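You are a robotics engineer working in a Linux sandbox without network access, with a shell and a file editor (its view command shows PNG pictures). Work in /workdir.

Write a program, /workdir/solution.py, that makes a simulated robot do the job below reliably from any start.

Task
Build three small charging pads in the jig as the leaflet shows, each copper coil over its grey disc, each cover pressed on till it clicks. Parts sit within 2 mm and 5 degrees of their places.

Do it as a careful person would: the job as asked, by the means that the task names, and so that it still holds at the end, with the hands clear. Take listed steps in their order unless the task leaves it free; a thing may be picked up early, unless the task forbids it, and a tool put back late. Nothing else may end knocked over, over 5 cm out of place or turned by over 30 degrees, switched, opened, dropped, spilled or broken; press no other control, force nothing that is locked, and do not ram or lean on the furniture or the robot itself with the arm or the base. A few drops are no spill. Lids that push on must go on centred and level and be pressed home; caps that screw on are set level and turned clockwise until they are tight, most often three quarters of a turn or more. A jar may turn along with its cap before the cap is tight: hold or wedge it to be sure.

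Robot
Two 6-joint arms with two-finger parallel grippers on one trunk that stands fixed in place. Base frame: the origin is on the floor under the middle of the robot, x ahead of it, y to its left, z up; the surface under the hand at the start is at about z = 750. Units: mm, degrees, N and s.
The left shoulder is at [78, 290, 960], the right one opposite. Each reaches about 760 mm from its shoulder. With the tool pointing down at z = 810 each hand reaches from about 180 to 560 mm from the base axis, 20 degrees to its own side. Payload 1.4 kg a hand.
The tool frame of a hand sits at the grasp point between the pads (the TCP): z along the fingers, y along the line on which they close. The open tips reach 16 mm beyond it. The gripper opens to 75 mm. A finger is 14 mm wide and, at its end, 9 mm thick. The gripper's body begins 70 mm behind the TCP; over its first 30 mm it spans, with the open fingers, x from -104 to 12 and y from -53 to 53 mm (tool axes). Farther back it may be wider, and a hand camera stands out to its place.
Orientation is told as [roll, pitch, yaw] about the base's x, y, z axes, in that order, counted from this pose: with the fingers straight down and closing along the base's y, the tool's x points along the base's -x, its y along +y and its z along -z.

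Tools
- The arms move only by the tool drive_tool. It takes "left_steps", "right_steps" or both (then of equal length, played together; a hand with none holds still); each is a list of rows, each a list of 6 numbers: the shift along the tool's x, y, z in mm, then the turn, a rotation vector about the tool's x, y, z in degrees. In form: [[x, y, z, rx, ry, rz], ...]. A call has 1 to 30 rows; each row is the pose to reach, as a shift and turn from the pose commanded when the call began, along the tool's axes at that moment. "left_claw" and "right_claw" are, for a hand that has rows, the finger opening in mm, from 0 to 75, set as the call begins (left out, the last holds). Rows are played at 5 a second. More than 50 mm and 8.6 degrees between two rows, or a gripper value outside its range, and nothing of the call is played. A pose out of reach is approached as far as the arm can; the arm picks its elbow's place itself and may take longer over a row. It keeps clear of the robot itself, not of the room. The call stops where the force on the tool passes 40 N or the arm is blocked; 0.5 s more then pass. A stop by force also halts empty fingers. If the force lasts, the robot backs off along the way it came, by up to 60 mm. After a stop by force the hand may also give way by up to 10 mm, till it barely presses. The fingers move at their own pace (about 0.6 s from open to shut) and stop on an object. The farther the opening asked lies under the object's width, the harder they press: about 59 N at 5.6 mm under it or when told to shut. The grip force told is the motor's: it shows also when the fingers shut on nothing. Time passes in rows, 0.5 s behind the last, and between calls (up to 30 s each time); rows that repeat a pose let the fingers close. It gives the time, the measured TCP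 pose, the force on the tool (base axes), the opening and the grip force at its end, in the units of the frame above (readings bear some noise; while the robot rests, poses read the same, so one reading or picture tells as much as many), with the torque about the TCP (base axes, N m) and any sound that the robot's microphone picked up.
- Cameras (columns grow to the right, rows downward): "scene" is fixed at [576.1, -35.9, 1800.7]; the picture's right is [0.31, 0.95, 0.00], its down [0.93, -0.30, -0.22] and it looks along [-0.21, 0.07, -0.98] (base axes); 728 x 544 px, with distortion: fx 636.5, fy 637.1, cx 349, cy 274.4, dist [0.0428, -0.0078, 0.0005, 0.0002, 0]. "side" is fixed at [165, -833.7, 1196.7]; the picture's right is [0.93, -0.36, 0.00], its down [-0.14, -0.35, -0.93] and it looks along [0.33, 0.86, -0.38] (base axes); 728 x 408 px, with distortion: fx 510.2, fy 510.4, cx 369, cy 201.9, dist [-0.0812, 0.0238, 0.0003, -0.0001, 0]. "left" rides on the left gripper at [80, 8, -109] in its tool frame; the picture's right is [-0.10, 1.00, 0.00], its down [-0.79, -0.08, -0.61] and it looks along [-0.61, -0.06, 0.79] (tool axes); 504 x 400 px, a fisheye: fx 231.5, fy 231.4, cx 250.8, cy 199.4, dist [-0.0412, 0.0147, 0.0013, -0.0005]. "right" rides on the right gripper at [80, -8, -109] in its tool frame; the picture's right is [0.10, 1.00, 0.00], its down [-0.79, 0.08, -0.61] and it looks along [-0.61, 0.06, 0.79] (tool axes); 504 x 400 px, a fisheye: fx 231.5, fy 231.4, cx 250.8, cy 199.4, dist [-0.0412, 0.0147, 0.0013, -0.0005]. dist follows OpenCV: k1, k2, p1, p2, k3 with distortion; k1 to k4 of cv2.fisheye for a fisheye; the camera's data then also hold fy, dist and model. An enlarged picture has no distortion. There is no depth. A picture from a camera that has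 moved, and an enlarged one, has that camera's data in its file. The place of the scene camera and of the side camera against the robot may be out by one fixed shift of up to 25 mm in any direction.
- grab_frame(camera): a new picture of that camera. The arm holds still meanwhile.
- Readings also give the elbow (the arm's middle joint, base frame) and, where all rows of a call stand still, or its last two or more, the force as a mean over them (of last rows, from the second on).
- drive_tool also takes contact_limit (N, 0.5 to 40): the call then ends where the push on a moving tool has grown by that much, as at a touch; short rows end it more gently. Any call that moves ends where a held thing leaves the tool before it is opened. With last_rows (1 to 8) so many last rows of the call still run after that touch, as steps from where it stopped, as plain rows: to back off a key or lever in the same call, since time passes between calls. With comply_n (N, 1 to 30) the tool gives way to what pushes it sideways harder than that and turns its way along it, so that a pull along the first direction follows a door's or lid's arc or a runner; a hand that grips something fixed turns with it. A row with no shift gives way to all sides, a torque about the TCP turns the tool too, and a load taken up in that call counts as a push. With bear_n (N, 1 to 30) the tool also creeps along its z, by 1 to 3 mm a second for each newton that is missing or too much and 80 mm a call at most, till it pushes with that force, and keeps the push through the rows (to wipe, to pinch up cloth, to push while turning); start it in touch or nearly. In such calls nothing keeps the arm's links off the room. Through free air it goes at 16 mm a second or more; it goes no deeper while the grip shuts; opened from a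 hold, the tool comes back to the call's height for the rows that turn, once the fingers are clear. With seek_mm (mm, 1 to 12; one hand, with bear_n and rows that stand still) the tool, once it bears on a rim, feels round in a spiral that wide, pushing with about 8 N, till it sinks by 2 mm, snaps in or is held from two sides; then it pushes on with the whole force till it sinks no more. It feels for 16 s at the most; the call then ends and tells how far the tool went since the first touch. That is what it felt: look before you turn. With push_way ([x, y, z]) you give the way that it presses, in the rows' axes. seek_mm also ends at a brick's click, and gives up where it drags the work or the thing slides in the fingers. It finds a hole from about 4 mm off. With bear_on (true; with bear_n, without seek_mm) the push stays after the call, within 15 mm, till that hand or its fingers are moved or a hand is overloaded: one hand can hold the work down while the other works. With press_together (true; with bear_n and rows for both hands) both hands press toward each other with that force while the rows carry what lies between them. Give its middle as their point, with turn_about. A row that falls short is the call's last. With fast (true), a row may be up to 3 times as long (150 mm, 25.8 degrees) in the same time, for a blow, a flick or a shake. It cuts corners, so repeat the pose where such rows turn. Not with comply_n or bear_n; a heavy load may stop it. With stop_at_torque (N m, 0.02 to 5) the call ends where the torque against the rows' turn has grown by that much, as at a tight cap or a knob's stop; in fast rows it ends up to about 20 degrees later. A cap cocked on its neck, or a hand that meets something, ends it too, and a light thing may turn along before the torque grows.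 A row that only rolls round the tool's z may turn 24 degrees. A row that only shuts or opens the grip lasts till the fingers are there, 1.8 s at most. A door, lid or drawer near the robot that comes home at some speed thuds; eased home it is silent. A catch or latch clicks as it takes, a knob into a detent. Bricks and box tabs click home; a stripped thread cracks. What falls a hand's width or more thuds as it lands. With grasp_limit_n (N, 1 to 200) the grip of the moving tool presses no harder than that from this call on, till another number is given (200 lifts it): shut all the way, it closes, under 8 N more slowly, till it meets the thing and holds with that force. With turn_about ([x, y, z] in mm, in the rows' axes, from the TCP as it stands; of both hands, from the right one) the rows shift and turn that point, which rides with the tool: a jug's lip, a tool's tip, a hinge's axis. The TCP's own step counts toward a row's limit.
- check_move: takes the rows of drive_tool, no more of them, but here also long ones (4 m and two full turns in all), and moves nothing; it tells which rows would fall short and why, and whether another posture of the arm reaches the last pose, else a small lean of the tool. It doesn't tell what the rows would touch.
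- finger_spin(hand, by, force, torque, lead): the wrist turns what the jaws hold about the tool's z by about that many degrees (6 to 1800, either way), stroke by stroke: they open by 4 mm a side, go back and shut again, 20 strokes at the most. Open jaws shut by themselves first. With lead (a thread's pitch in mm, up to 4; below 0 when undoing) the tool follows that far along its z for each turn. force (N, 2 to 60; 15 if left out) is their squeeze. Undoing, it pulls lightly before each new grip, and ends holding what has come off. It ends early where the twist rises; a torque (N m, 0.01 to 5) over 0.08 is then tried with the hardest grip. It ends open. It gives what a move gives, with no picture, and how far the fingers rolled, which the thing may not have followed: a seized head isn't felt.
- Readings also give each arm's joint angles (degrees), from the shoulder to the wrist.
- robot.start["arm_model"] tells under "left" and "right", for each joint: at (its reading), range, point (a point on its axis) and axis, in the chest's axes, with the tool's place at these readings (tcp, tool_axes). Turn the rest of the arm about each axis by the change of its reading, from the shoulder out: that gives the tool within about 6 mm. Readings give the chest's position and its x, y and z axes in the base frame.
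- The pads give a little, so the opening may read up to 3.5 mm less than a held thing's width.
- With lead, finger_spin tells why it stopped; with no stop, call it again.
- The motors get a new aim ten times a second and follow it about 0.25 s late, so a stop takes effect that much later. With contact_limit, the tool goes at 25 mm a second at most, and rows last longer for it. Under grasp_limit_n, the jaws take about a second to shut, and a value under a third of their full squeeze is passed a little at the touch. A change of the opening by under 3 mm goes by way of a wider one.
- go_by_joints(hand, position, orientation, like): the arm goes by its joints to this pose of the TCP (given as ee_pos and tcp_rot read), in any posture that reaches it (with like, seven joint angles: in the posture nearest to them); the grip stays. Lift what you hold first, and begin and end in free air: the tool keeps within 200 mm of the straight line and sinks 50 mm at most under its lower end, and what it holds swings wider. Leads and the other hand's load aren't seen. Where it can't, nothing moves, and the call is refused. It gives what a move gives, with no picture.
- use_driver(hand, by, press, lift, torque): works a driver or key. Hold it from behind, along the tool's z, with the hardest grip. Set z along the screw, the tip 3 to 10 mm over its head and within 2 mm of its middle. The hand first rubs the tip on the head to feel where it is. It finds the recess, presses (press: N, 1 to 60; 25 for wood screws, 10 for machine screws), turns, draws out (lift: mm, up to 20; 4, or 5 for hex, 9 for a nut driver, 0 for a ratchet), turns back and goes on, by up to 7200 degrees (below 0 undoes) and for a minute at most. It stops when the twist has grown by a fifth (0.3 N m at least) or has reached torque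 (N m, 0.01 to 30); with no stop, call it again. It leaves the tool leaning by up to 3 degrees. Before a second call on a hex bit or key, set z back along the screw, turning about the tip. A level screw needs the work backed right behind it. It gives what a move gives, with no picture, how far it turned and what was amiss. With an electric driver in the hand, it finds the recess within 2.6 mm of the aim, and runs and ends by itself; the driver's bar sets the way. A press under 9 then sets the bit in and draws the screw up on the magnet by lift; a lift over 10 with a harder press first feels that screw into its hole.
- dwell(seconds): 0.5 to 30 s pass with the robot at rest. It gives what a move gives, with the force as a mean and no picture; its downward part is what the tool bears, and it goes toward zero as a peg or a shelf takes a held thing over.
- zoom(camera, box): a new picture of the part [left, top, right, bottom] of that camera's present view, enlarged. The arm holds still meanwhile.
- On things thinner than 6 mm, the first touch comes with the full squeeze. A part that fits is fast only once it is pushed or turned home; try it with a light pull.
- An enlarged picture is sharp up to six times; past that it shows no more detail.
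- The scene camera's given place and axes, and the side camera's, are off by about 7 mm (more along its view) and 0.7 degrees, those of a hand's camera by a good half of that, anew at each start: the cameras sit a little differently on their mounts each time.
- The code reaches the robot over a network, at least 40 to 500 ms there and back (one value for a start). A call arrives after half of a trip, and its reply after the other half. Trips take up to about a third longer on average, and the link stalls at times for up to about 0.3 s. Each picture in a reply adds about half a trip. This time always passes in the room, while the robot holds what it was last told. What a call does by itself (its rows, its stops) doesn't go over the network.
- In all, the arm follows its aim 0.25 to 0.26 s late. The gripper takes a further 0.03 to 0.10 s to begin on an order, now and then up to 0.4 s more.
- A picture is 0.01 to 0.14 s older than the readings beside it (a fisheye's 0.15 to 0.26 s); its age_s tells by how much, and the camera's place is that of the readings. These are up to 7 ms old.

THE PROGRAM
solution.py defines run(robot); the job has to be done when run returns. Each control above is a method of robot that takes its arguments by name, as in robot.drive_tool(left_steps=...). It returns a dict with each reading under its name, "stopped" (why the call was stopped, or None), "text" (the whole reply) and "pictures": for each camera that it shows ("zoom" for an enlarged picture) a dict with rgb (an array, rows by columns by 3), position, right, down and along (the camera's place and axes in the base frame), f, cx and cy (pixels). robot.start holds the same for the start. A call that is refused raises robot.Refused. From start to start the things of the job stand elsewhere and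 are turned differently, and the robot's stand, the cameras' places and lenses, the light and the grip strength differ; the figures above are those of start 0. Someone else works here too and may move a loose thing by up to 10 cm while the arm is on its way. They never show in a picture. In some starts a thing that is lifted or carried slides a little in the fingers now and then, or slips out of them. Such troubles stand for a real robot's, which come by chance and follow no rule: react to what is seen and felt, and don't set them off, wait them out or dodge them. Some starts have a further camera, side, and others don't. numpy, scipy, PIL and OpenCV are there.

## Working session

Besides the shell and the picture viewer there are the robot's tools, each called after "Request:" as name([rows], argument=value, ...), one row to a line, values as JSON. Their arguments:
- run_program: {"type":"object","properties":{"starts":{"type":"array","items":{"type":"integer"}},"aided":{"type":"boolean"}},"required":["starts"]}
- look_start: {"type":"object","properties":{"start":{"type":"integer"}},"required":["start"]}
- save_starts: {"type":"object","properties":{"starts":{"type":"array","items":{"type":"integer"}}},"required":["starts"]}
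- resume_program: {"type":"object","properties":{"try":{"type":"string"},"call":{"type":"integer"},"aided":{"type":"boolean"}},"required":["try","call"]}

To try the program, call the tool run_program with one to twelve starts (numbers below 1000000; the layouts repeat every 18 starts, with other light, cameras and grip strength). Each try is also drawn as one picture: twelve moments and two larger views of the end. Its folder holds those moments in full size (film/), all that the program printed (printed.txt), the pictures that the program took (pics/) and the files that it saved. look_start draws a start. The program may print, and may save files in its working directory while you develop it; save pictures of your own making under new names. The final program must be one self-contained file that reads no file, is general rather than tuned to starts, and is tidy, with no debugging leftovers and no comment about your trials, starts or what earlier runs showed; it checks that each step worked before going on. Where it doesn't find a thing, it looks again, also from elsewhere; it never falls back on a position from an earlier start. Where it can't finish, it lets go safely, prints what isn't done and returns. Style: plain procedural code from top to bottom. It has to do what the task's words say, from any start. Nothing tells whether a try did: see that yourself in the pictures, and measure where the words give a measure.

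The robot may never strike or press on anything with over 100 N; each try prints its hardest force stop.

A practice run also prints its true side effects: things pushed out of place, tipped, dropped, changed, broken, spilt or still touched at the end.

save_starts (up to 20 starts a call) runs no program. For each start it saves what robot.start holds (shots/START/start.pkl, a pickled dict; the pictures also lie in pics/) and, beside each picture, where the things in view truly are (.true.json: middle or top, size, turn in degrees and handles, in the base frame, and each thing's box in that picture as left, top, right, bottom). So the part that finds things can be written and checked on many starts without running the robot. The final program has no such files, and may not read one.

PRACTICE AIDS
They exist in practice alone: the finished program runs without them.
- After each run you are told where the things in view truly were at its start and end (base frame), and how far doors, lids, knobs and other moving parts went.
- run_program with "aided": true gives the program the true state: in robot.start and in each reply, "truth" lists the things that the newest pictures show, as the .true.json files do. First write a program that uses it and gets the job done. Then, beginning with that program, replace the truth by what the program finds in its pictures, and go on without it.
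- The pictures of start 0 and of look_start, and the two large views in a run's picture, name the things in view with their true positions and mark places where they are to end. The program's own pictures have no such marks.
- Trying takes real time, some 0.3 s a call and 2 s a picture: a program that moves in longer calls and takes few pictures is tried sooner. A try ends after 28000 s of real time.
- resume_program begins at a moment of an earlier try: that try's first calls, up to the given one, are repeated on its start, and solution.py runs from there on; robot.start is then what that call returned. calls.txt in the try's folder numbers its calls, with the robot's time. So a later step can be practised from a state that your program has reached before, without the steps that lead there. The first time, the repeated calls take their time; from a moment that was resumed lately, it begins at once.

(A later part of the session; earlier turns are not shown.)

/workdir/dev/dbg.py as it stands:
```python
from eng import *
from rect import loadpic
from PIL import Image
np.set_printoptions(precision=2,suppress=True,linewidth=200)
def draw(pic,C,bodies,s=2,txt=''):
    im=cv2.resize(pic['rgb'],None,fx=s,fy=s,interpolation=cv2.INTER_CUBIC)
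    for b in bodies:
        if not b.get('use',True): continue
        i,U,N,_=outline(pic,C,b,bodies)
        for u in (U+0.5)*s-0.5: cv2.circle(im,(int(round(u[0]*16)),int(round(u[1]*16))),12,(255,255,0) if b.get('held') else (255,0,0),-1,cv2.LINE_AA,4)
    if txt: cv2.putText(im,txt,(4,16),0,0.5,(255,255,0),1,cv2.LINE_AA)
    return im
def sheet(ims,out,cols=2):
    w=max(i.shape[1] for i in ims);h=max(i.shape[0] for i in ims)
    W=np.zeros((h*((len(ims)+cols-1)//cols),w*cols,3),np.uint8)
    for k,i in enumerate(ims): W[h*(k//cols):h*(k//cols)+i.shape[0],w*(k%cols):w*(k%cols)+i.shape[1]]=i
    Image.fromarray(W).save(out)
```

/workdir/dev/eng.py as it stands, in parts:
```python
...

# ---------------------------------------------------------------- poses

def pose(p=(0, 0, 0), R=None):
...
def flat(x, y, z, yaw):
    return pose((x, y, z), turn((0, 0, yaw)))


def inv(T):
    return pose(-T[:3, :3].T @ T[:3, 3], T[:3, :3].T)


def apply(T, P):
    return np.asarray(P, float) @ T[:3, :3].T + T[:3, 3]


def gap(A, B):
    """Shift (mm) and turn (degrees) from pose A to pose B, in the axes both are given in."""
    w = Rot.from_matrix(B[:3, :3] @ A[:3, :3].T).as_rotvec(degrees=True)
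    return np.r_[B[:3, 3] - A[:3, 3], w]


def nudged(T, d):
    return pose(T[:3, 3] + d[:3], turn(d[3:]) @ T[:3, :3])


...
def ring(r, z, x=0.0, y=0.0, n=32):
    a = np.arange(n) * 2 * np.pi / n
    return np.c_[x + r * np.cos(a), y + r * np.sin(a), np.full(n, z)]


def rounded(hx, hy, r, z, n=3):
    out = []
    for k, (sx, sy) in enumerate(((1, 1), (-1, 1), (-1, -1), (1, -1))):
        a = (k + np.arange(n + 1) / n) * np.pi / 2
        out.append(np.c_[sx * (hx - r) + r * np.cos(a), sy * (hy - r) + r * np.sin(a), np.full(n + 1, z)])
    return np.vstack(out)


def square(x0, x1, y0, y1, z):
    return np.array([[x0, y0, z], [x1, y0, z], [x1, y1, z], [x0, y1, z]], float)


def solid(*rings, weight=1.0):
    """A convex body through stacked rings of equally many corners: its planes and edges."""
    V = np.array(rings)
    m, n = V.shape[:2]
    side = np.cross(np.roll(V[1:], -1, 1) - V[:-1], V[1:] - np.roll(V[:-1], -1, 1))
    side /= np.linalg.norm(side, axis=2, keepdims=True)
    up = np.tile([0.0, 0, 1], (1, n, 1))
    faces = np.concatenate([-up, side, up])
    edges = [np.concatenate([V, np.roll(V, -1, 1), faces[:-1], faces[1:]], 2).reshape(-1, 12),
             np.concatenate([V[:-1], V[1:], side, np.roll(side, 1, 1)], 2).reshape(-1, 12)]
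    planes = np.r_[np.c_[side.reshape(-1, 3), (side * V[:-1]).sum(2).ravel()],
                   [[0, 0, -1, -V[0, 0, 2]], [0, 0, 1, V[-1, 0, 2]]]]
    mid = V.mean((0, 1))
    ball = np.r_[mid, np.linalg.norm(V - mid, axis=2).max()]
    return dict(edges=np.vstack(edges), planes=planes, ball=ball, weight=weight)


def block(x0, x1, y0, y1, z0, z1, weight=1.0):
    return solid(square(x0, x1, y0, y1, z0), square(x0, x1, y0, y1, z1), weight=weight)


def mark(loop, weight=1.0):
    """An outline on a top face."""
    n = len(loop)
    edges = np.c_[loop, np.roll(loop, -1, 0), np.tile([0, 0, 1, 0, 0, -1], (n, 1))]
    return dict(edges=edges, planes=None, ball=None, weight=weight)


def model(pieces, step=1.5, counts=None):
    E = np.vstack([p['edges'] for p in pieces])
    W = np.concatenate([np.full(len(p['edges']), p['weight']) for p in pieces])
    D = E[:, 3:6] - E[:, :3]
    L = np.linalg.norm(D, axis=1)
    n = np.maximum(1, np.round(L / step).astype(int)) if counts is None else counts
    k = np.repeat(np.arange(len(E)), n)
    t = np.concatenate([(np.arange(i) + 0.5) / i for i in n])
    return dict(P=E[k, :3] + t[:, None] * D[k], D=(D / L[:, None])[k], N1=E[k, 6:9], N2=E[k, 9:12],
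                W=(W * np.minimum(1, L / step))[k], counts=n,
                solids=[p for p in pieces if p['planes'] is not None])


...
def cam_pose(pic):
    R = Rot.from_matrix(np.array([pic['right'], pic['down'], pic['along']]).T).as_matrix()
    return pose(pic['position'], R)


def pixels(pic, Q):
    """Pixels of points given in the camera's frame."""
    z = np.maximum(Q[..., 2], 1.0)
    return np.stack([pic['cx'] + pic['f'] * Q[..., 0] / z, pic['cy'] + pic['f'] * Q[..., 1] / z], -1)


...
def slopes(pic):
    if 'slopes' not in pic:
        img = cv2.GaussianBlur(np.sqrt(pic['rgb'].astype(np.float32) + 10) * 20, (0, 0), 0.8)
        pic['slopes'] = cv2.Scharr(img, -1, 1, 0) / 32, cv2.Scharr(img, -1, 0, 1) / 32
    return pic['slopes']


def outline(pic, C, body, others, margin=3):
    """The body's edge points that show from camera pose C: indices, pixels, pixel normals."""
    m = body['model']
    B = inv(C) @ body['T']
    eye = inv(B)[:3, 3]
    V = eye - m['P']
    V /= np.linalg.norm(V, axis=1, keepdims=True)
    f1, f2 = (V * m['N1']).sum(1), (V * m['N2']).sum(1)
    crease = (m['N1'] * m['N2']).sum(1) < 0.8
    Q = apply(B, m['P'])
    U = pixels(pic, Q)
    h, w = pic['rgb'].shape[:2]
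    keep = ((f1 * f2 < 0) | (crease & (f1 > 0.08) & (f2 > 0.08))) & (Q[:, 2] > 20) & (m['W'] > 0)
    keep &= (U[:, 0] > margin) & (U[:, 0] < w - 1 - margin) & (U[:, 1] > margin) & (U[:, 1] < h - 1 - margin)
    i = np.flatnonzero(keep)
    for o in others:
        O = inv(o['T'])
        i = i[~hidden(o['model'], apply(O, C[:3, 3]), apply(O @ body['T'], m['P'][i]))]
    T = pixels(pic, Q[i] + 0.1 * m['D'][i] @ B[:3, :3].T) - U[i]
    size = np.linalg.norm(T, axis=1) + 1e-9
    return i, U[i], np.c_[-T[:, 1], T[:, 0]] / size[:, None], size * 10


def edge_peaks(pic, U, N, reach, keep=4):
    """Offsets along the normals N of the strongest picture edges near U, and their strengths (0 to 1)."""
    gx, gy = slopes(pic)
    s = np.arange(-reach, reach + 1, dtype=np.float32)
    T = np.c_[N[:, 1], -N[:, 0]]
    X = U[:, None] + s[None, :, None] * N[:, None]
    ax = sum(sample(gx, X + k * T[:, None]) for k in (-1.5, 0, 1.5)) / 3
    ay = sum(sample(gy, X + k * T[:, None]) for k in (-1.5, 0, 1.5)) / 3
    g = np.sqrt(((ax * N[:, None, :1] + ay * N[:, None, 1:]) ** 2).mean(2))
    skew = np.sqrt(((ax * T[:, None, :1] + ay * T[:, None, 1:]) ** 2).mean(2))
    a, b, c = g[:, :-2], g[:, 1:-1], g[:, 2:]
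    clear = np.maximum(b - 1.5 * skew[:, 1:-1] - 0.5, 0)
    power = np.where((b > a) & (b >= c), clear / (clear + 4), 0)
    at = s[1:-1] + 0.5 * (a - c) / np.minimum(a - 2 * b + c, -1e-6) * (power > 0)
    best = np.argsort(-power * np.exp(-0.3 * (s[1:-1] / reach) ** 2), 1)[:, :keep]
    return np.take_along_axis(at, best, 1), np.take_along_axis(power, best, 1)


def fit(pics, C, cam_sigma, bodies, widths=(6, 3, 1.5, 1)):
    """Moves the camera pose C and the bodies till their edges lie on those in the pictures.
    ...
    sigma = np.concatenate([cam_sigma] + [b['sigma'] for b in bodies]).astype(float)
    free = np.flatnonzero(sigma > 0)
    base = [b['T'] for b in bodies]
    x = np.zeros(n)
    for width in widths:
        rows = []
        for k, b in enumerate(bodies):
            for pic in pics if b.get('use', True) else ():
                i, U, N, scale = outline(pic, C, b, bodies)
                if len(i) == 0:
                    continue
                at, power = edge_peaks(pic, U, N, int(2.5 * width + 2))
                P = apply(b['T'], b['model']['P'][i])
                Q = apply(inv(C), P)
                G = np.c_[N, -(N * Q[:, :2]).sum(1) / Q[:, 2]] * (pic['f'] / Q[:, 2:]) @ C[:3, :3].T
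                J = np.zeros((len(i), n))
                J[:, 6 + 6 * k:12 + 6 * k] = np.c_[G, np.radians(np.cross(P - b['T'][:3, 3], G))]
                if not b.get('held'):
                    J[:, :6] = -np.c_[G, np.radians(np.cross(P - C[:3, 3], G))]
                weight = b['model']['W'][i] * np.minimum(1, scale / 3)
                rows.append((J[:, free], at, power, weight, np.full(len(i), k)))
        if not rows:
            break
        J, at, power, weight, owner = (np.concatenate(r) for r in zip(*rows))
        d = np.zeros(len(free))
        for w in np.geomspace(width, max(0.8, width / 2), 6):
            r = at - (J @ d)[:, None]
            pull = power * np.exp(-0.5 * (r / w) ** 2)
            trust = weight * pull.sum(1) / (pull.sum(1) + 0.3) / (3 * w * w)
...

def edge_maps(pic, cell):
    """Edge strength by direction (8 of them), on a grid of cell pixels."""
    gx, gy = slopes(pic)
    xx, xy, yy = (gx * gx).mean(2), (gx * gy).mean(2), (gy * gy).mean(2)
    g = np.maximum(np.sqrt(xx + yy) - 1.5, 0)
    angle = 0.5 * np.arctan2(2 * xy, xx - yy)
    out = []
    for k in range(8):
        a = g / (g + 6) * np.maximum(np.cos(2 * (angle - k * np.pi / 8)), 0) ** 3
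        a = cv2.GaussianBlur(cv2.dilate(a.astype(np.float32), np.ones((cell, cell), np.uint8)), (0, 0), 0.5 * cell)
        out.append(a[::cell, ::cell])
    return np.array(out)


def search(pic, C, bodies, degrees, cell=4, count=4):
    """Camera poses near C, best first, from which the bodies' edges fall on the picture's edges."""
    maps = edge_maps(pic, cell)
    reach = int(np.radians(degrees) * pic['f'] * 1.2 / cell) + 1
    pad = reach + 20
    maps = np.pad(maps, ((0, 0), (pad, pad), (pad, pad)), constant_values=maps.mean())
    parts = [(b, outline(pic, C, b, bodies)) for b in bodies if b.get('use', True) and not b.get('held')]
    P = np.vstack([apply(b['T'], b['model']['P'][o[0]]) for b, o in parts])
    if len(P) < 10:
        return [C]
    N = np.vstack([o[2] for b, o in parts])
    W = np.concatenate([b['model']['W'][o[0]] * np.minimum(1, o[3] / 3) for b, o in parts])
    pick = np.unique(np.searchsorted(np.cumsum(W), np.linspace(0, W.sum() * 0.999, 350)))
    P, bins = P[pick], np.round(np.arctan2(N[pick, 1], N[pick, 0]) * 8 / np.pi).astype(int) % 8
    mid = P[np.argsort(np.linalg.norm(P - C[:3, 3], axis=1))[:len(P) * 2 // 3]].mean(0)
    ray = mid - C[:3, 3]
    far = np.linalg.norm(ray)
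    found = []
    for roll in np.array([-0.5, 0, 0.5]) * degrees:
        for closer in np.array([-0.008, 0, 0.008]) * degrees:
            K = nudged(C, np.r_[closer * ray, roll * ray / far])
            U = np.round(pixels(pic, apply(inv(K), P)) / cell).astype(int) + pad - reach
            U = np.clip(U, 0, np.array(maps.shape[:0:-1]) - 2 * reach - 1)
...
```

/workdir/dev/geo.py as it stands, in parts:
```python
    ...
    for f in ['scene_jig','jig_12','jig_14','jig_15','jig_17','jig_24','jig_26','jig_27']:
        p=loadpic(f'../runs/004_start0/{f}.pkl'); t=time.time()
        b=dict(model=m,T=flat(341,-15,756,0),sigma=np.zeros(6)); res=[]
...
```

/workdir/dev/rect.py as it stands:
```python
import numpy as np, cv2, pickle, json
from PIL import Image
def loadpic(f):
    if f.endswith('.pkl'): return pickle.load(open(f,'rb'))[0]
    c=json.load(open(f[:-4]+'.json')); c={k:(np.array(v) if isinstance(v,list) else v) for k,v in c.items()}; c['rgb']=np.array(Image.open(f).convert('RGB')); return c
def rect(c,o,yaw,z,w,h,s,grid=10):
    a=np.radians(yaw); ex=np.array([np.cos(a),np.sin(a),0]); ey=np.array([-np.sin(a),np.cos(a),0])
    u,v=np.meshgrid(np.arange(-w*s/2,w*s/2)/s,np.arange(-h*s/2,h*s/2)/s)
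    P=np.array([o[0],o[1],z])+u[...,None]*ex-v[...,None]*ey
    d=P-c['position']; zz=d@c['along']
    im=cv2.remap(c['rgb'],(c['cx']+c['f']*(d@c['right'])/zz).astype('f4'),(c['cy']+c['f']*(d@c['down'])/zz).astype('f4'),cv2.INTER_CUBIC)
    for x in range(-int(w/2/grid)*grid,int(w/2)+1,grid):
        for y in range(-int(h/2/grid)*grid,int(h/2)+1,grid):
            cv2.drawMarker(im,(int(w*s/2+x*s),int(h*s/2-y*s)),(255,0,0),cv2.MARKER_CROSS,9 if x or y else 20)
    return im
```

View /workdir/a.png

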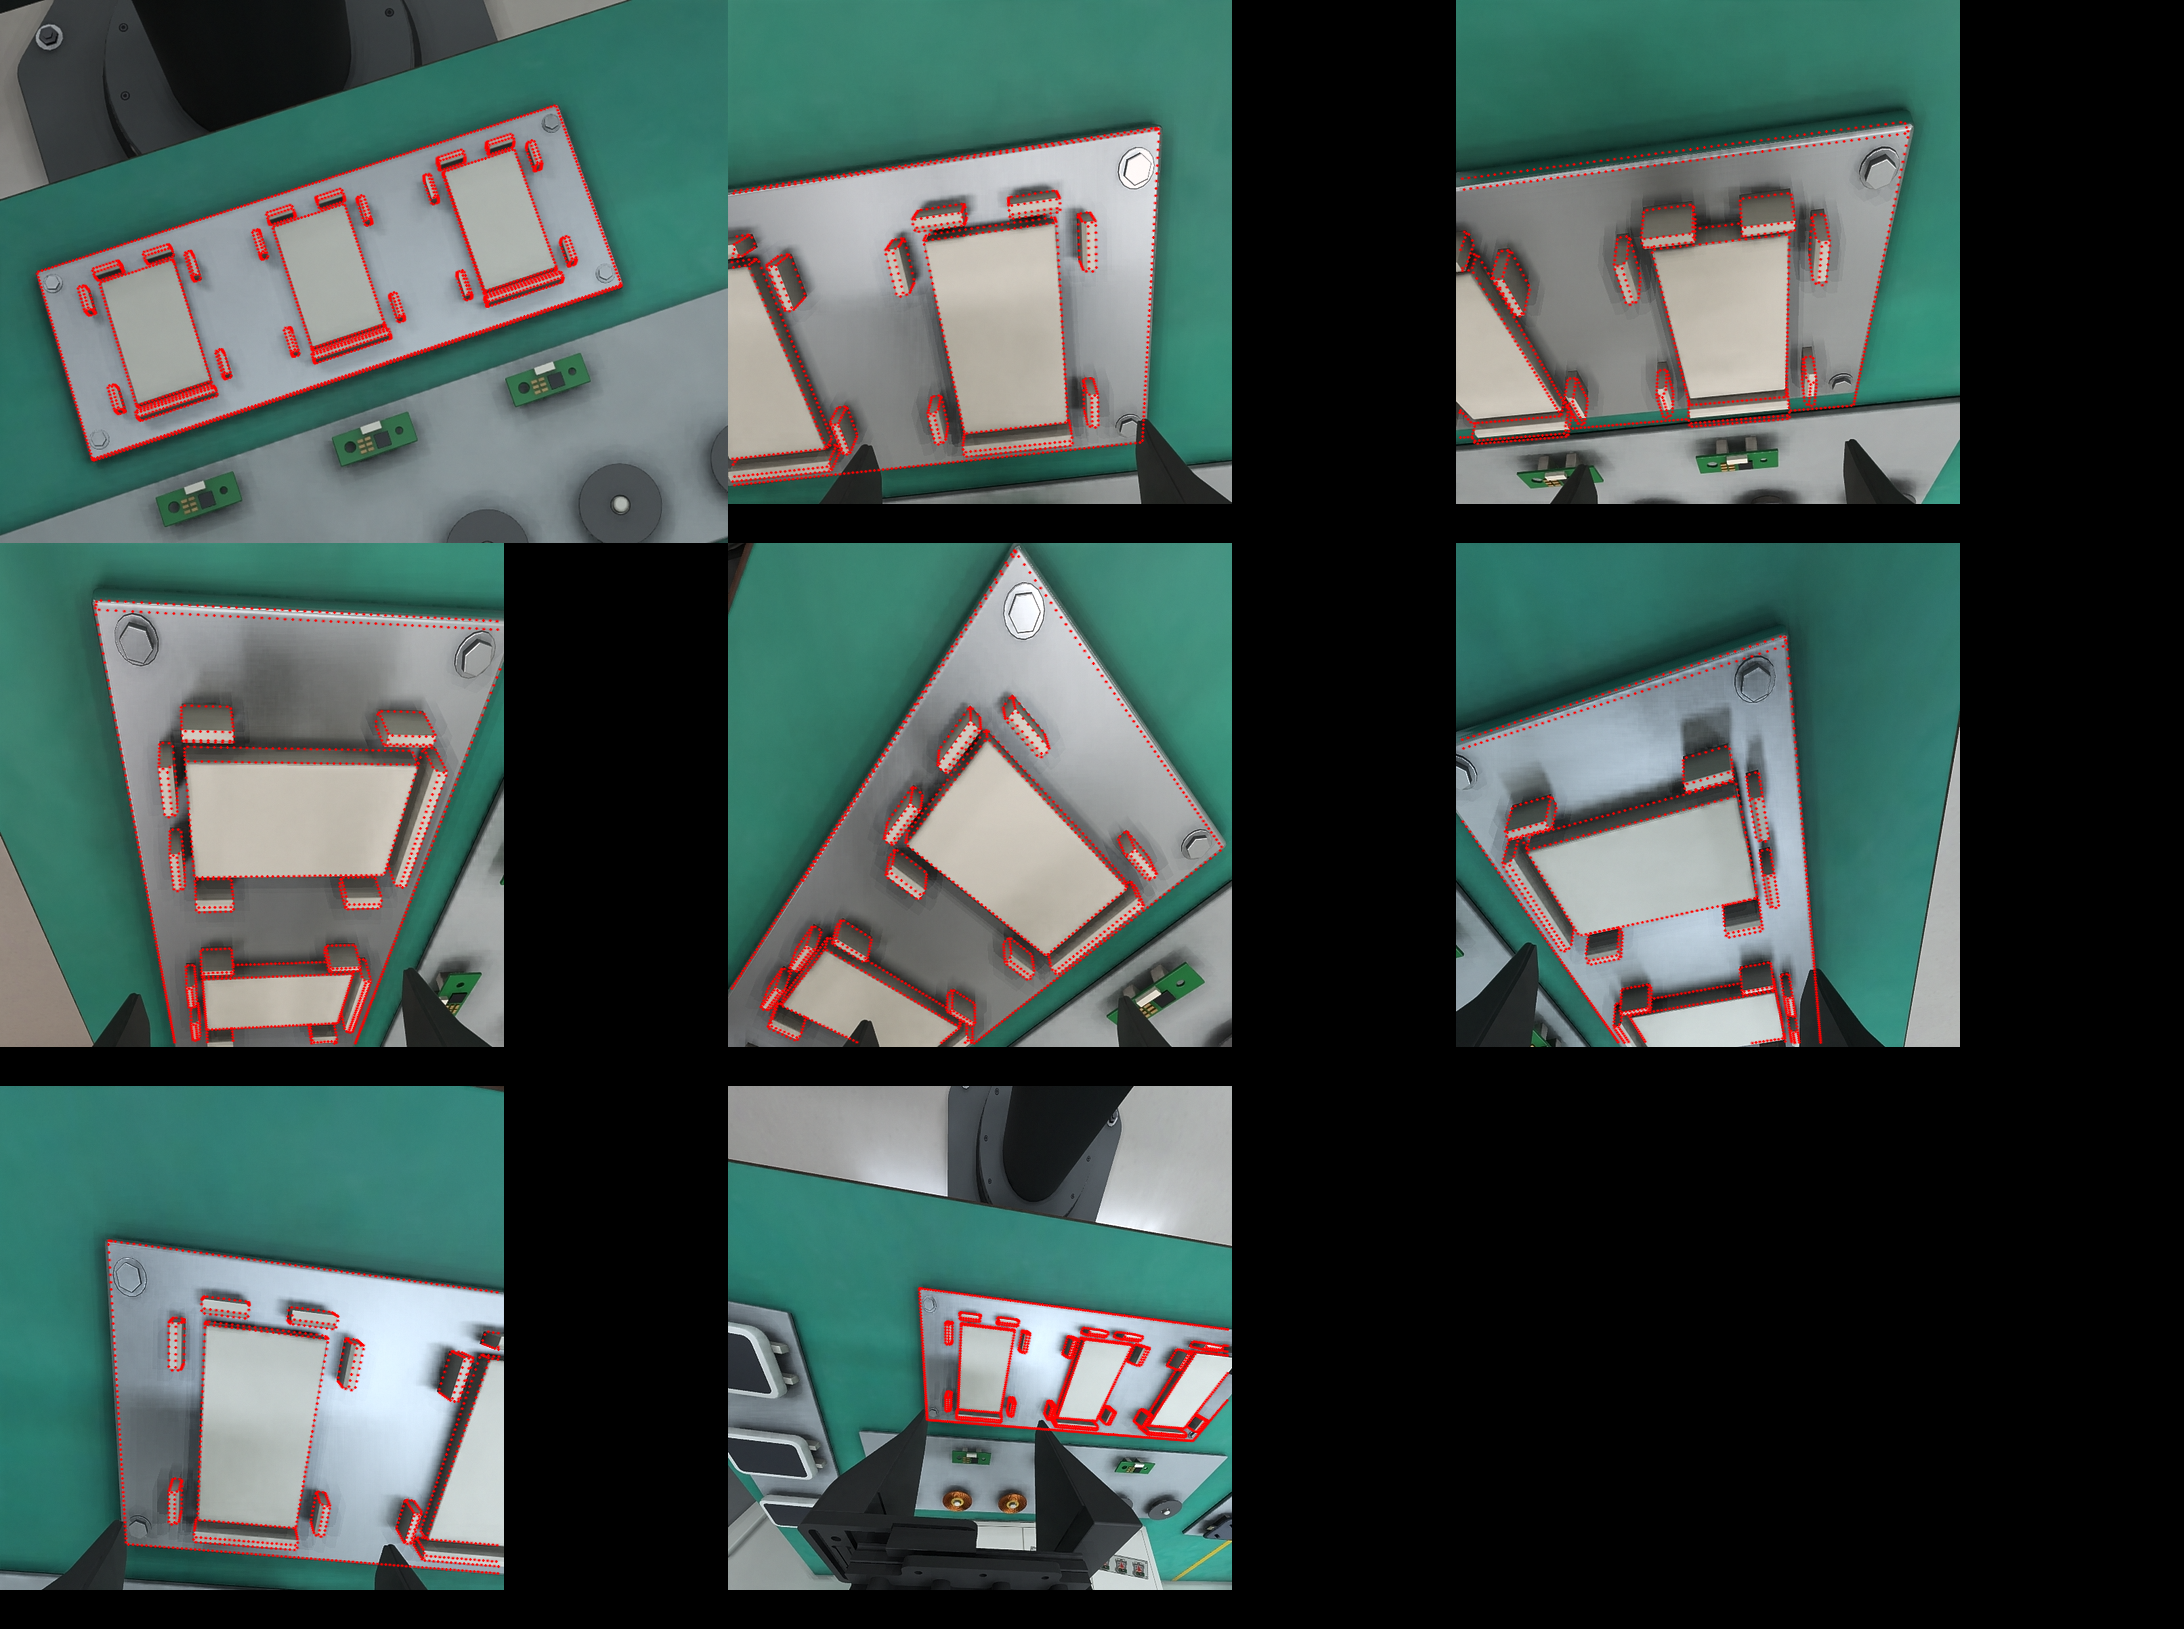

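```bash
cd /workdir/dev; cat > bund.py <<'E'
from dbg import *
def bundle(build,g,free,views,step=1.5,widths=(4,3,2,1.5,1,1),cs=(30,30,30,8,8,8),gs=1.0):
    """views: list of dict(pics=[..],C=..,Ts=[poses])"""
    g=dict(g); g0=dict(g); ng=len(free)
    for width in widths:
        m=model(build(g),step)
        dP=np.stack([(model(build({**g,k:g[k]+0.02}),step,m['counts'])['P']-m['P'])/0.02 for k in free],1)
        rows=[]; n=ng+6*len(views)
        for v,V in enumerate(views):
            C=V['C']; bs=[dict(model=m,T=T) for T in V['Ts']]
            for b in bs:
              for pic in V['pics']:
                i,U,N,scale=outline(pic,C,b,bs+V.get('occ',[]))
                if len(i)==0: continue
                at,power=edge_peaks(pic,U,N,int(2.5*width+2))
                P=apply(b['T'],m['P'][i]); Q=apply(inv(C),P)
                G=np.c_[N,-(N*Q[:,:2]).sum(1)/Q[:,2]]*(pic['f']/Q[:,2:])@C[:3,:3].T
                J=np.zeros((len(i),n)); J[:,:ng]=np.einsum('nkj,nj->nk',dP[i],G@b['T'][:3,:3])
                J[:,ng+6*v:ng+6*v+6]=-np.c_[G,np.radians(np.cross(P-C[:3,3],G))]
                rows.append((J,at,power,m['W'][i]*np.minimum(1,scale/3)))
        J,at,power,weight=(np.concatenate(r) for r in zip(*rows))
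        sig=np.r_[np.full(ng,gs),np.tile(cs,len(views))]; x=np.r_[[g[k]-g0[k] for k in free],np.zeros(n-ng)]; d=np.zeros(n)
        for w in np.geomspace(width,max(0.8,width/2),8):
            r=at-(J@d)[:,None]; pull=power*np.exp(-0.5*(r/w)**2)
            trust=weight*pull.sum(1)/(pull.sum(1)+0.3)/(3*w*w); aim=(pull*at).sum(1)/(pull.sum(1)+1e-9)
            H=(J.T*trust)@J+np.diag(sig**-2.); d=np.linalg.solve(H,J.T@(trust*aim)-x/sig**2)
        for k,dd in zip(free,d): g[k]+=dd
        for v,V in enumerate(views): V['C']=nudged(V['C'],d[ng+6*v:ng+6*v+6])
        hit=(power*np.exp(-0.5*((at-(J@d)[:,None])/1.2)**2)).max(1)
    sd=np.sqrt(np.diag(np.linalg.inv(H)))
    print('match',(weight*hit).sum()/weight.sum(),' '.join(f'{k}={g[k]:.2f}({s:.2f})' for k,s in zip(free,sd)))
    return g
def init(m,Ts,files,deg=8,run='004_start0',widths=(12,8,5,3,2,1)):
    views=[]
    for f in files:
        ps=[loadpic(f'../runs/{run}/{x}.pkl') for x in f.split('+')]; p=ps[0]; res=[]
        bs=[dict(model=m,T=T,sigma=np.zeros(6)) for T in Ts]
        fixed='scene' in f or 'side' in f
        for C in search(p,cam_pose(p),bs,2.5 if fixed else deg,cell=6,count=6):
            C=fit(ps[:1],C,[20,20,20,5,5,5],bs,widths); res.append((sum(b['match']*b['seen'] for b in bs)/sum(b['seen'] for b in bs),C))
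        mt,C=max(res,key=lambda r:r[0]); print(f,round(mt,2),gap(cam_pose(p),C))
        views.append(dict(pics=ps,C=C,Ts=Ts))
    return views
def show(m,views,out,cols=3,s=1):
    sheet([draw(p,V['C'],[dict(model=m,T=T) for T in V['Ts']],s) for V in views for p in V['pics']],out,cols)
E
cat > g1.py <<'E'
from bund import *
import geo
def jig(g):
    o=geo.jig(g); o[0]=mark(square(-g['px0'],g['px1'],-g['py'],g['py'],0)); return o
g=dict(geo.JG); F=[k for k in g if k!='z0']
Ts=[flat(341,-15,756,0)]
fs=['scene_jig+scene_jig0+scene_jig1+scene_jig2','jig_12+jig_13','jig_15+jig_16','jig_17+jig_18','jig_24+jig_25','jig_26+jig_27']
views=init(model(jig(g),2),Ts,fs)
g=bundle(jig,g,F,views,2,(5,4,3,2,1.5,1,1))
views=init(model(jig(g),2),Ts,fs+['jig_14','side_jig'])
g=bundle(jig,g,F,views,2)
for V in views: V['pics']=V['pics'][:1]
show(model(jig(g),2),[views[i] for i in (1,2,6,7)],'../a.png',2,1.6)
E
python3 g1.py
```

```text
scene_jig+scene_jig0+scene_jig1+scene_jig2 0.55 [ 8.88 11.49  0.37  0.04  0.42 -0.52]
jig_12+jig_13 0.51 [-21.22  -5.69 -14.91  -0.57  -4.2   -1.42]
jig_15+jig_16 0.54 [-17.76 -14.21  -4.    -0.51  -3.57  -1.01]
jig_17+jig_18 0.48 [-20.12  -8.78 -13.29  -1.09  -4.62  -1.11]
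jig_24+jig_25 0.53 [-10.83  -7.25  -6.99   0.2    2.5    0.06]
jig_26+jig_27 0.56 [-6.42 -8.97 -4.37  0.68  1.82 -0.14]
match 0.6393017814073936 px0=55.31(0.04) px1=55.04(0.03) py=154.25(0.04) bx=35.70(0.02) by=20.78(0.02) bz=9.64(0.07) cw=-0.11(0.03) ch=0.75(0.49) wz=14.00(0.07) wy=28.53(0.03) wt=3.90(0.03) s0=22.05(0.04) s1=35.99(0.04) wx=39.51(0.04) e0=7.04(0.06) e1=21.95(0.04)
scene_jig+scene_jig0+scene_jig1+scene_jig2 0.66 [ 0.83  7.93  8.83  0.21 -0.09 -0.55]
jig_12+jig_13 0.61 [-17.48  -6.72 -10.66  -0.24  -2.82  -1.33]
jig_15+jig_16 0.61 [-17.02 -14.23  -3.58  -0.69  -3.34  -1.07]
jig_17+jig_18 0.59 [-17.28  -9.31  -9.38  -0.81  -3.45  -1.09]
jig_24+jig_25 0.63 [-9.56 -6.63 -4.91 -0.08  3.03  0.03]
jig_26+jig_27 0.66 [-2.23 -9.3  -1.5   0.72  3.1  -0.06]
jig_14 0.45 [-4.32 -9.16  2.74  0.    2.4  -0.5 ]
side_jig 0.39 [ 3.99  5.93  4.03  0.58 -0.55 -0.07]
match 0.6036554520585597 px0=55.40(0.03) px1=55.04(0.03) py=154.28(0.03) bx=35.71(0.02) by=20.78(0.02) bz=9.70(0.05) cw=-0.01(0.03) ch=1.03(0.34) wz=14.40(0.05) wy=28.52(0.03) wt=3.87(0.03) s0=22.04(0.04) s1=36.00(0.04) wx=39.55(0.03) e0=7.02(0.05) e1=21.97(0.04)
```

View /workdir/a.png

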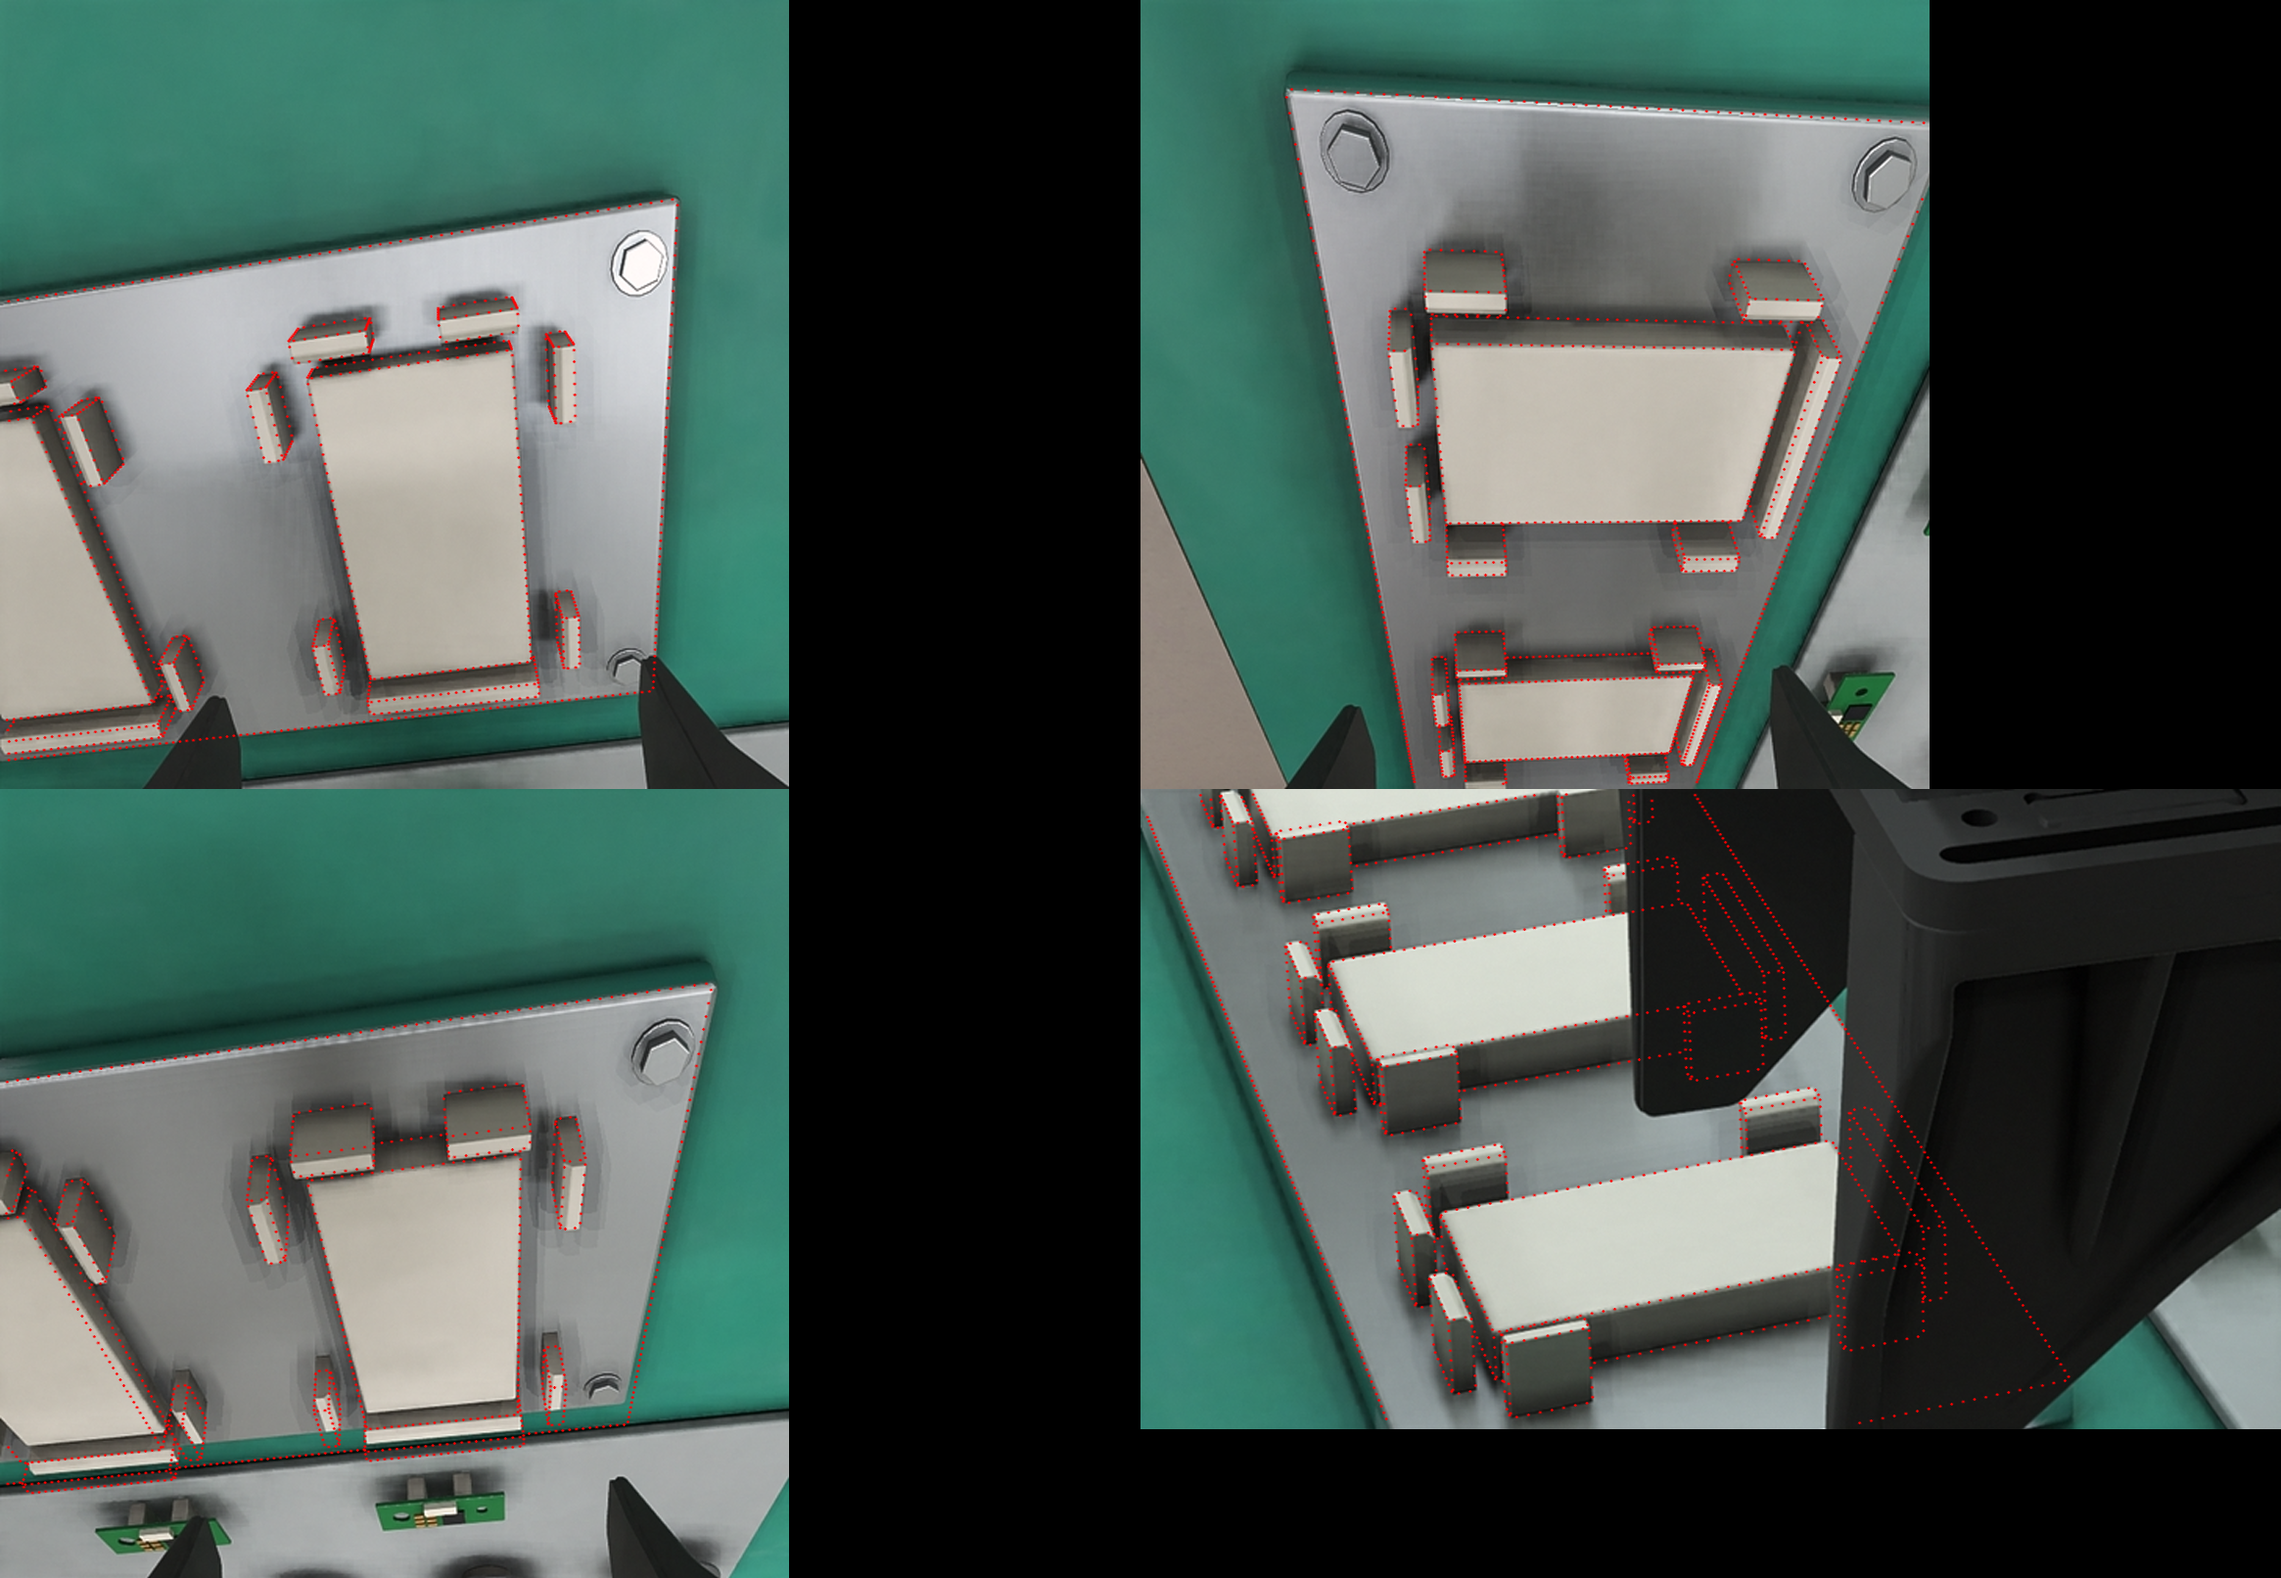

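```bash
cd /workdir/dev; python3 - <<'E'
s=open('eng.py').read()
s=s.replace('''def solid(*rings, weight=1.0):
    """A convex body through stacked rings of equally many corners: its planes and edges."""''','''def solid(*rings, weight=1.0, tone=ANY, foot=True):
    """A convex body through stacked rings of equally many corners.

    tone is the colour it is expected to have over its background; foot tells whether its lowest edge shows.
    """''')
s=s.replace('''    edges = [np.concatenate([V, np.roll(V, -1, 1), faces[:-1], faces[1:]], 2).reshape(-1, 12),
''','''    edges = [np.concatenate([V, np.roll(V, -1, 1), faces[:-1], faces[1:]], 2)[0 if foot else 1:].reshape(-1, 12),
''')
s=s.replace("ball=ball, weight=weight)","ball=ball, weight=weight, tone=tone)")
s=s.replace('''def block(x0, x1, y0, y1, z0, z1, weight=1.0):
    return solid(square(x0, x1, y0, y1, z0), square(x0, x1, y0, y1, z1), weight=weight)''','''def block(x0, x1, y0, y1, z0, z1, **looks):
    return solid(square(x0, x1, y0, y1, z0), square(x0, x1, y0, y1, z1), **looks)''')
s=s.replace('''def mark(loop, weight=1.0):
    """An outline on a top face."""
    n = len(loop)
    edges = np.c_[loop, np.roll(loop, -1, 0), np.tile([0, 0, 1, 0, 0, -1], (n, 1))]
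    return dict(edges=edges, planes=None, ball=None, weight=weight)''','''def mark(loop, weight=1.0, tone=ANY):
    """An outline on a top face."""
    out = 0.001 * np.cross(np.roll(loop, -1, 0) - loop, UP)
    edges = np.c_[loop, np.roll(loop, -1, 0), out + UP, out - UP]
    return dict(edges=edges, planes=None, weight=weight, tone=tone)''')
s=s.replace('''    D = E[:, 3:6] - E[:, :3]
''','''    tone = np.vstack([np.tile(p['tone'], (len(p['edges']), 1)) for p in pieces])
    D = E[:, 3:6] - E[:, :3]
''')
s=s.replace("W=(W * np.minimum(1, L / step))[k], counts=n,","W=(W * np.minimum(1, L / step))[k], tone=tone[k], counts=n,")
s=s.replace('''# ---------------------------------------------------------------- poses
''','''UP = np.array([0.0, 0.0, 1.0])
ANY, DARK, LIGHT, REDDER = (0, 0, 0), (-1, -1, -1), (1, 1, 1), (1, 0, 0)

# ---------------------------------------------------------------- poses
''')
s=s.replace('''    """The body's edge points that show from camera pose C: indices, pixels, pixel normals."""''','''    """The body's edge points that show from camera pose C: indices, pixels, outward normals, weights, tones."""''')
s=s.replace('''    return i, U[i], np.c_[-T[:, 1], T[:, 0]] / size[:, None], size * 10
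''','''    N = np.c_[-T[:, 1], T[:, 0]] / size[:, None]
    rim = (f1 * f2 < 0)[i, None]
    N1, N2 = m['N1'][i], m['N2'][i]
    drop = np.round(N1[:, 2:] - N2[:, 2:])
    out = np.where(rim, N1 + N2, (N2 - N1) * np.where(drop < 0, -1, 1))
    N[((pixels(pic, Q[i] + 0.1 * out @ B[:3, :3].T) - U[i]) * N).sum(1) < 0] *= -1
    tone = np.where(rim, m['tone'][i], np.abs(drop))
    return i, U[i], N, m['W'][i] * np.minimum(1, size * 10 / 3), tone
''')
s=s.replace("def edge_peaks(pic, U, N, reach, keep=4):","def edge_peaks(pic, U, N, tone, reach, keep=4):")
s=s.replace('''    g = np.sqrt(((ax * N[:, None, :1] + ay * N[:, None, 1:]) ** 2).mean(2))
''','''    across = ax * N[:, None, :1] + ay * N[:, None, 1:]
    g = np.sqrt((across ** 2).mean(2))
    wrong = (across * tone[:, None]).sum(2)[:, 1:-1] > 0
''')
s=s.replace("np.where((b > a) & (b >= c), clear","np.where((b > a) & (b >= c) & ~wrong, clear")
s=s.replace("i, U, N, scale = outline(pic, C, b, bodies)","i, U, N, weight, tone = outline(pic, C, b, bodies)")
s=s.replace("edge_peaks(pic, U, N, int(","edge_peaks(pic, U, N, tone, int(")
s=s.replace("                weight = b['model']['W'][i] * np.minimum(1, scale / 3)\n","")
# polarity-aware search
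a=s.index('def edge_maps'); b=s.index('def search')
s=s[:a]+'''def edge_maps(pic, cell):
    """Edge strength on a grid of cell pixels: 16 directions in which the picture darkens, then 8 of either sign."""
    if ('maps', cell) not in pic:
        gx, gy = (g @ np.float32([0.7, 0.15, 0.15]) for g in slopes(pic))
        size = np.hypot(gx, gy) + 1e-6
        g = np.maximum(size - 1, 0)
        g /= g + 5
        maps = []
        for a in np.arange(16) * np.pi / 8:
            along = np.maximum(-(gx * np.float32(np.cos(a)) + gy * np.float32(np.sin(a))) / size, 0)
            maps.append(cv2.dilate(g * along ** 12, np.ones((cell + 1, cell + 1), np.uint8)))
        maps += [np.maximum(maps[k], maps[k + 8]) for k in range(8)]
        pic['maps', cell] = np.array([cv2.GaussianBlur(m, (0, 0), 0.5 * cell)[::cell, ::cell] for m in maps])
    return pic['maps', cell]


'''+s[b:]
s=s.replace("W = np.concatenate([b['model']['W'][o[0]] * np.minimum(1, o[3] / 3) for b, o in parts])","W = np.concatenate([o[3] for b, o in parts])\n    sign = np.concatenate([o[4][:, 0] for b, o in parts])")
s=s.replace('''    P, bins = P[pick], np.round(np.arctan2(N[pick, 1], N[pick, 0]) * 8 / np.pi).astype(int) % 8
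''','''    bins = np.round(np.arctan2(N[:, 1], N[:, 0]) * 8 / np.pi).astype(int)
    P, bins = P[pick], np.where(sign == 0, 16 + bins % 8, (bins + 8 * (sign < 0)) % 16)[pick]
''')
open('eng.py','w').write(s)
s=open('bund.py').read()
s=s.replace("i,U,N,scale=outline","i,U,N,wt,tone=outline").replace("edge_peaks(pic,U,N,int","edge_peaks(pic,U,N,tone,int").replace("m['W'][i]*np.minimum(1,scale/3)","wt")
open('bund.py','w').write(s)
s=open('dbg.py').read().replace("i,U,N,_=outline","i,U,N,_,_=outline"); open('dbg.py','w').write(s)
E
cat > g2.py <<'E'
from bund import *
def post(r,ch,cr,z0,z1,x,y): return solid(ring(r,z0,x,y,16),ring(r,z1-ch,x,y,16),ring(r-cr,z1,x,y,16),tone=DARK)
def shell(g):
    return [solid(rounded(39,28,g['r'],0),rounded(39,28,g['r'],g['t']),tone=DARK),
      mark(rounded(g['ix'],g['iy'],g['ir'],g['iz']),tone=LIGHT),
      block(-g['tx'],-39,-g['ty'],g['ty'],0,g['tz'],tone=DARK),
      mark(square(-g['g0'],-g['g1'],g['g2'],g['g3'],g['gz']),tone=LIGHT),mark(square(-g['g0'],-g['g1'],-g['g3'],-g['g2'],g['gz']),tone=LIGHT),
      post(g['pr'],g['ch'],g['cr'],g['fz'],g['pz'],g['px'],0),post(g['ar'],1,g['ac'],g['fz'],g['az'],g['ax'],g['ay']),post(g['br'],1,g['bc'],g['fz'],g['az'],g['ax'],-g['ay'])]
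g=dict(r=9,t=2,ix=36.5,iy=25.5,ir=7,iz=3,tx=51,ty=5,tz=2,g0=50,g1=42.5,g2=0.7,g3=3.5,gz=2,pr=4.2,ch=1.3,cr=1.3,fz=4,pz=10,px=12,ar=1.5,az=10,ax=-26,ay=15,br=2.5,ac=0.8,bc=0.8)
Ts=[flat(365.4,339,766,86)]
fs=['shell_00','shell_01+shell_02','shell_03','shell_04','shell_05+shell_06','shell_07']
views=init(model(shell(g),1),Ts,fs)
g=bundle(shell,g,list(g),views,1,(8,6,5,4,3,2,1.5,1,1))
views=init(model(shell(g),1),Ts,fs)
g=bundle(shell,g,list(g),views,1)
show(model(shell(g),1),[views[i] for i in (1,4)],'../a.png',2,1.6)
E
python3 g2.py
```

```text
shell_00 0.49 [-5.91  2.41 -8.15  0.66 -4.04 -1.28]
shell_01+shell_02 0.54 [-1.65  0.2  -2.93  1.58 -3.05 -1.03]
shell_03 0.53 [-4.63  1.91 -4.05  1.38 -2.49 -1.1 ]
shell_04 0.49 [-7.49 -2.43 -6.19  2.73 -1.93 -1.58]
shell_05+shell_06 0.52 [-5.62  0.22 -1.31  0.86 -1.92 -1.  ]
shell_07 0.5 [ 0.52 -2.92  0.72  1.2  -3.17 -1.16]
match 0.5754038058970279 r=8.99(0.07) t=2.31(0.04) ix=36.65(0.02) iy=25.60(0.02) ir=6.84(0.08) iz=2.77(0.04) tx=50.99(0.06) ty=4.91(0.05) tz=2.44(0.07) g0=50.00(1.00) g1=42.50(1.00) g2=0.70(1.00) g3=3.50(1.00) gz=2.00(1.00) pr=4.38(0.03) ch=1.04(0.09) cr=1.00(0.06) fz=3.65(0.07) pz=9.74(0.08) px=10.48(0.04) ar=1.42(0.03) az=9.15(0.06) ax=-24.58(0.04) ay=14.03(0.03) br=2.39(0.03) ac=0.90(0.11) bc=0.93(0.07)
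shell_00 0.58 [-6.2   0.98 -7.61  1.04 -4.07 -1.18]
shell_01+shell_02 0.66 [-1.91  0.16 -2.59  1.54 -3.06 -0.98]
shell_03 0.65 [-4.91  1.74 -3.94  1.37 -2.6  -1.  ]
shell_04 0.58 [-8.47 -2.47 -5.96  2.72 -2.25 -1.57]
shell_05+shell_06 0.68 [-5.89  0.02 -1.1   0.87 -2.   -1.03]
shell_07 0.61 [ 0.14 -2.54  0.78  1.11 -3.26 -1.13]
match 0.5754055413867682 r=8.99(0.07) t=2.31(0.04) ix=36.65(0.02) iy=25.60(0.02) ir=6.84(0.08) iz=2.77(0.04) tx=50.99(0.06) ty=4.91(0.05) tz=2.44(0.07) g0=50.00(1.00) g1=42.50(1.00) g2=0.70(1.00) g3=3.50(1.00) gz=2.00(1.00) pr=4.38(0.03) ch=1.03(0.09) cr=1.01(0.06) fz=3.65(0.07) pz=9.74(0.08) px=10.47(0.04) ar=1.42(0.03) az=9.14(0.06) ax=-24.58(0.04) ay=14.03(0.03) br=2.39(0.03) ac=0.91(0.11) bc=0.93(0.07)
```

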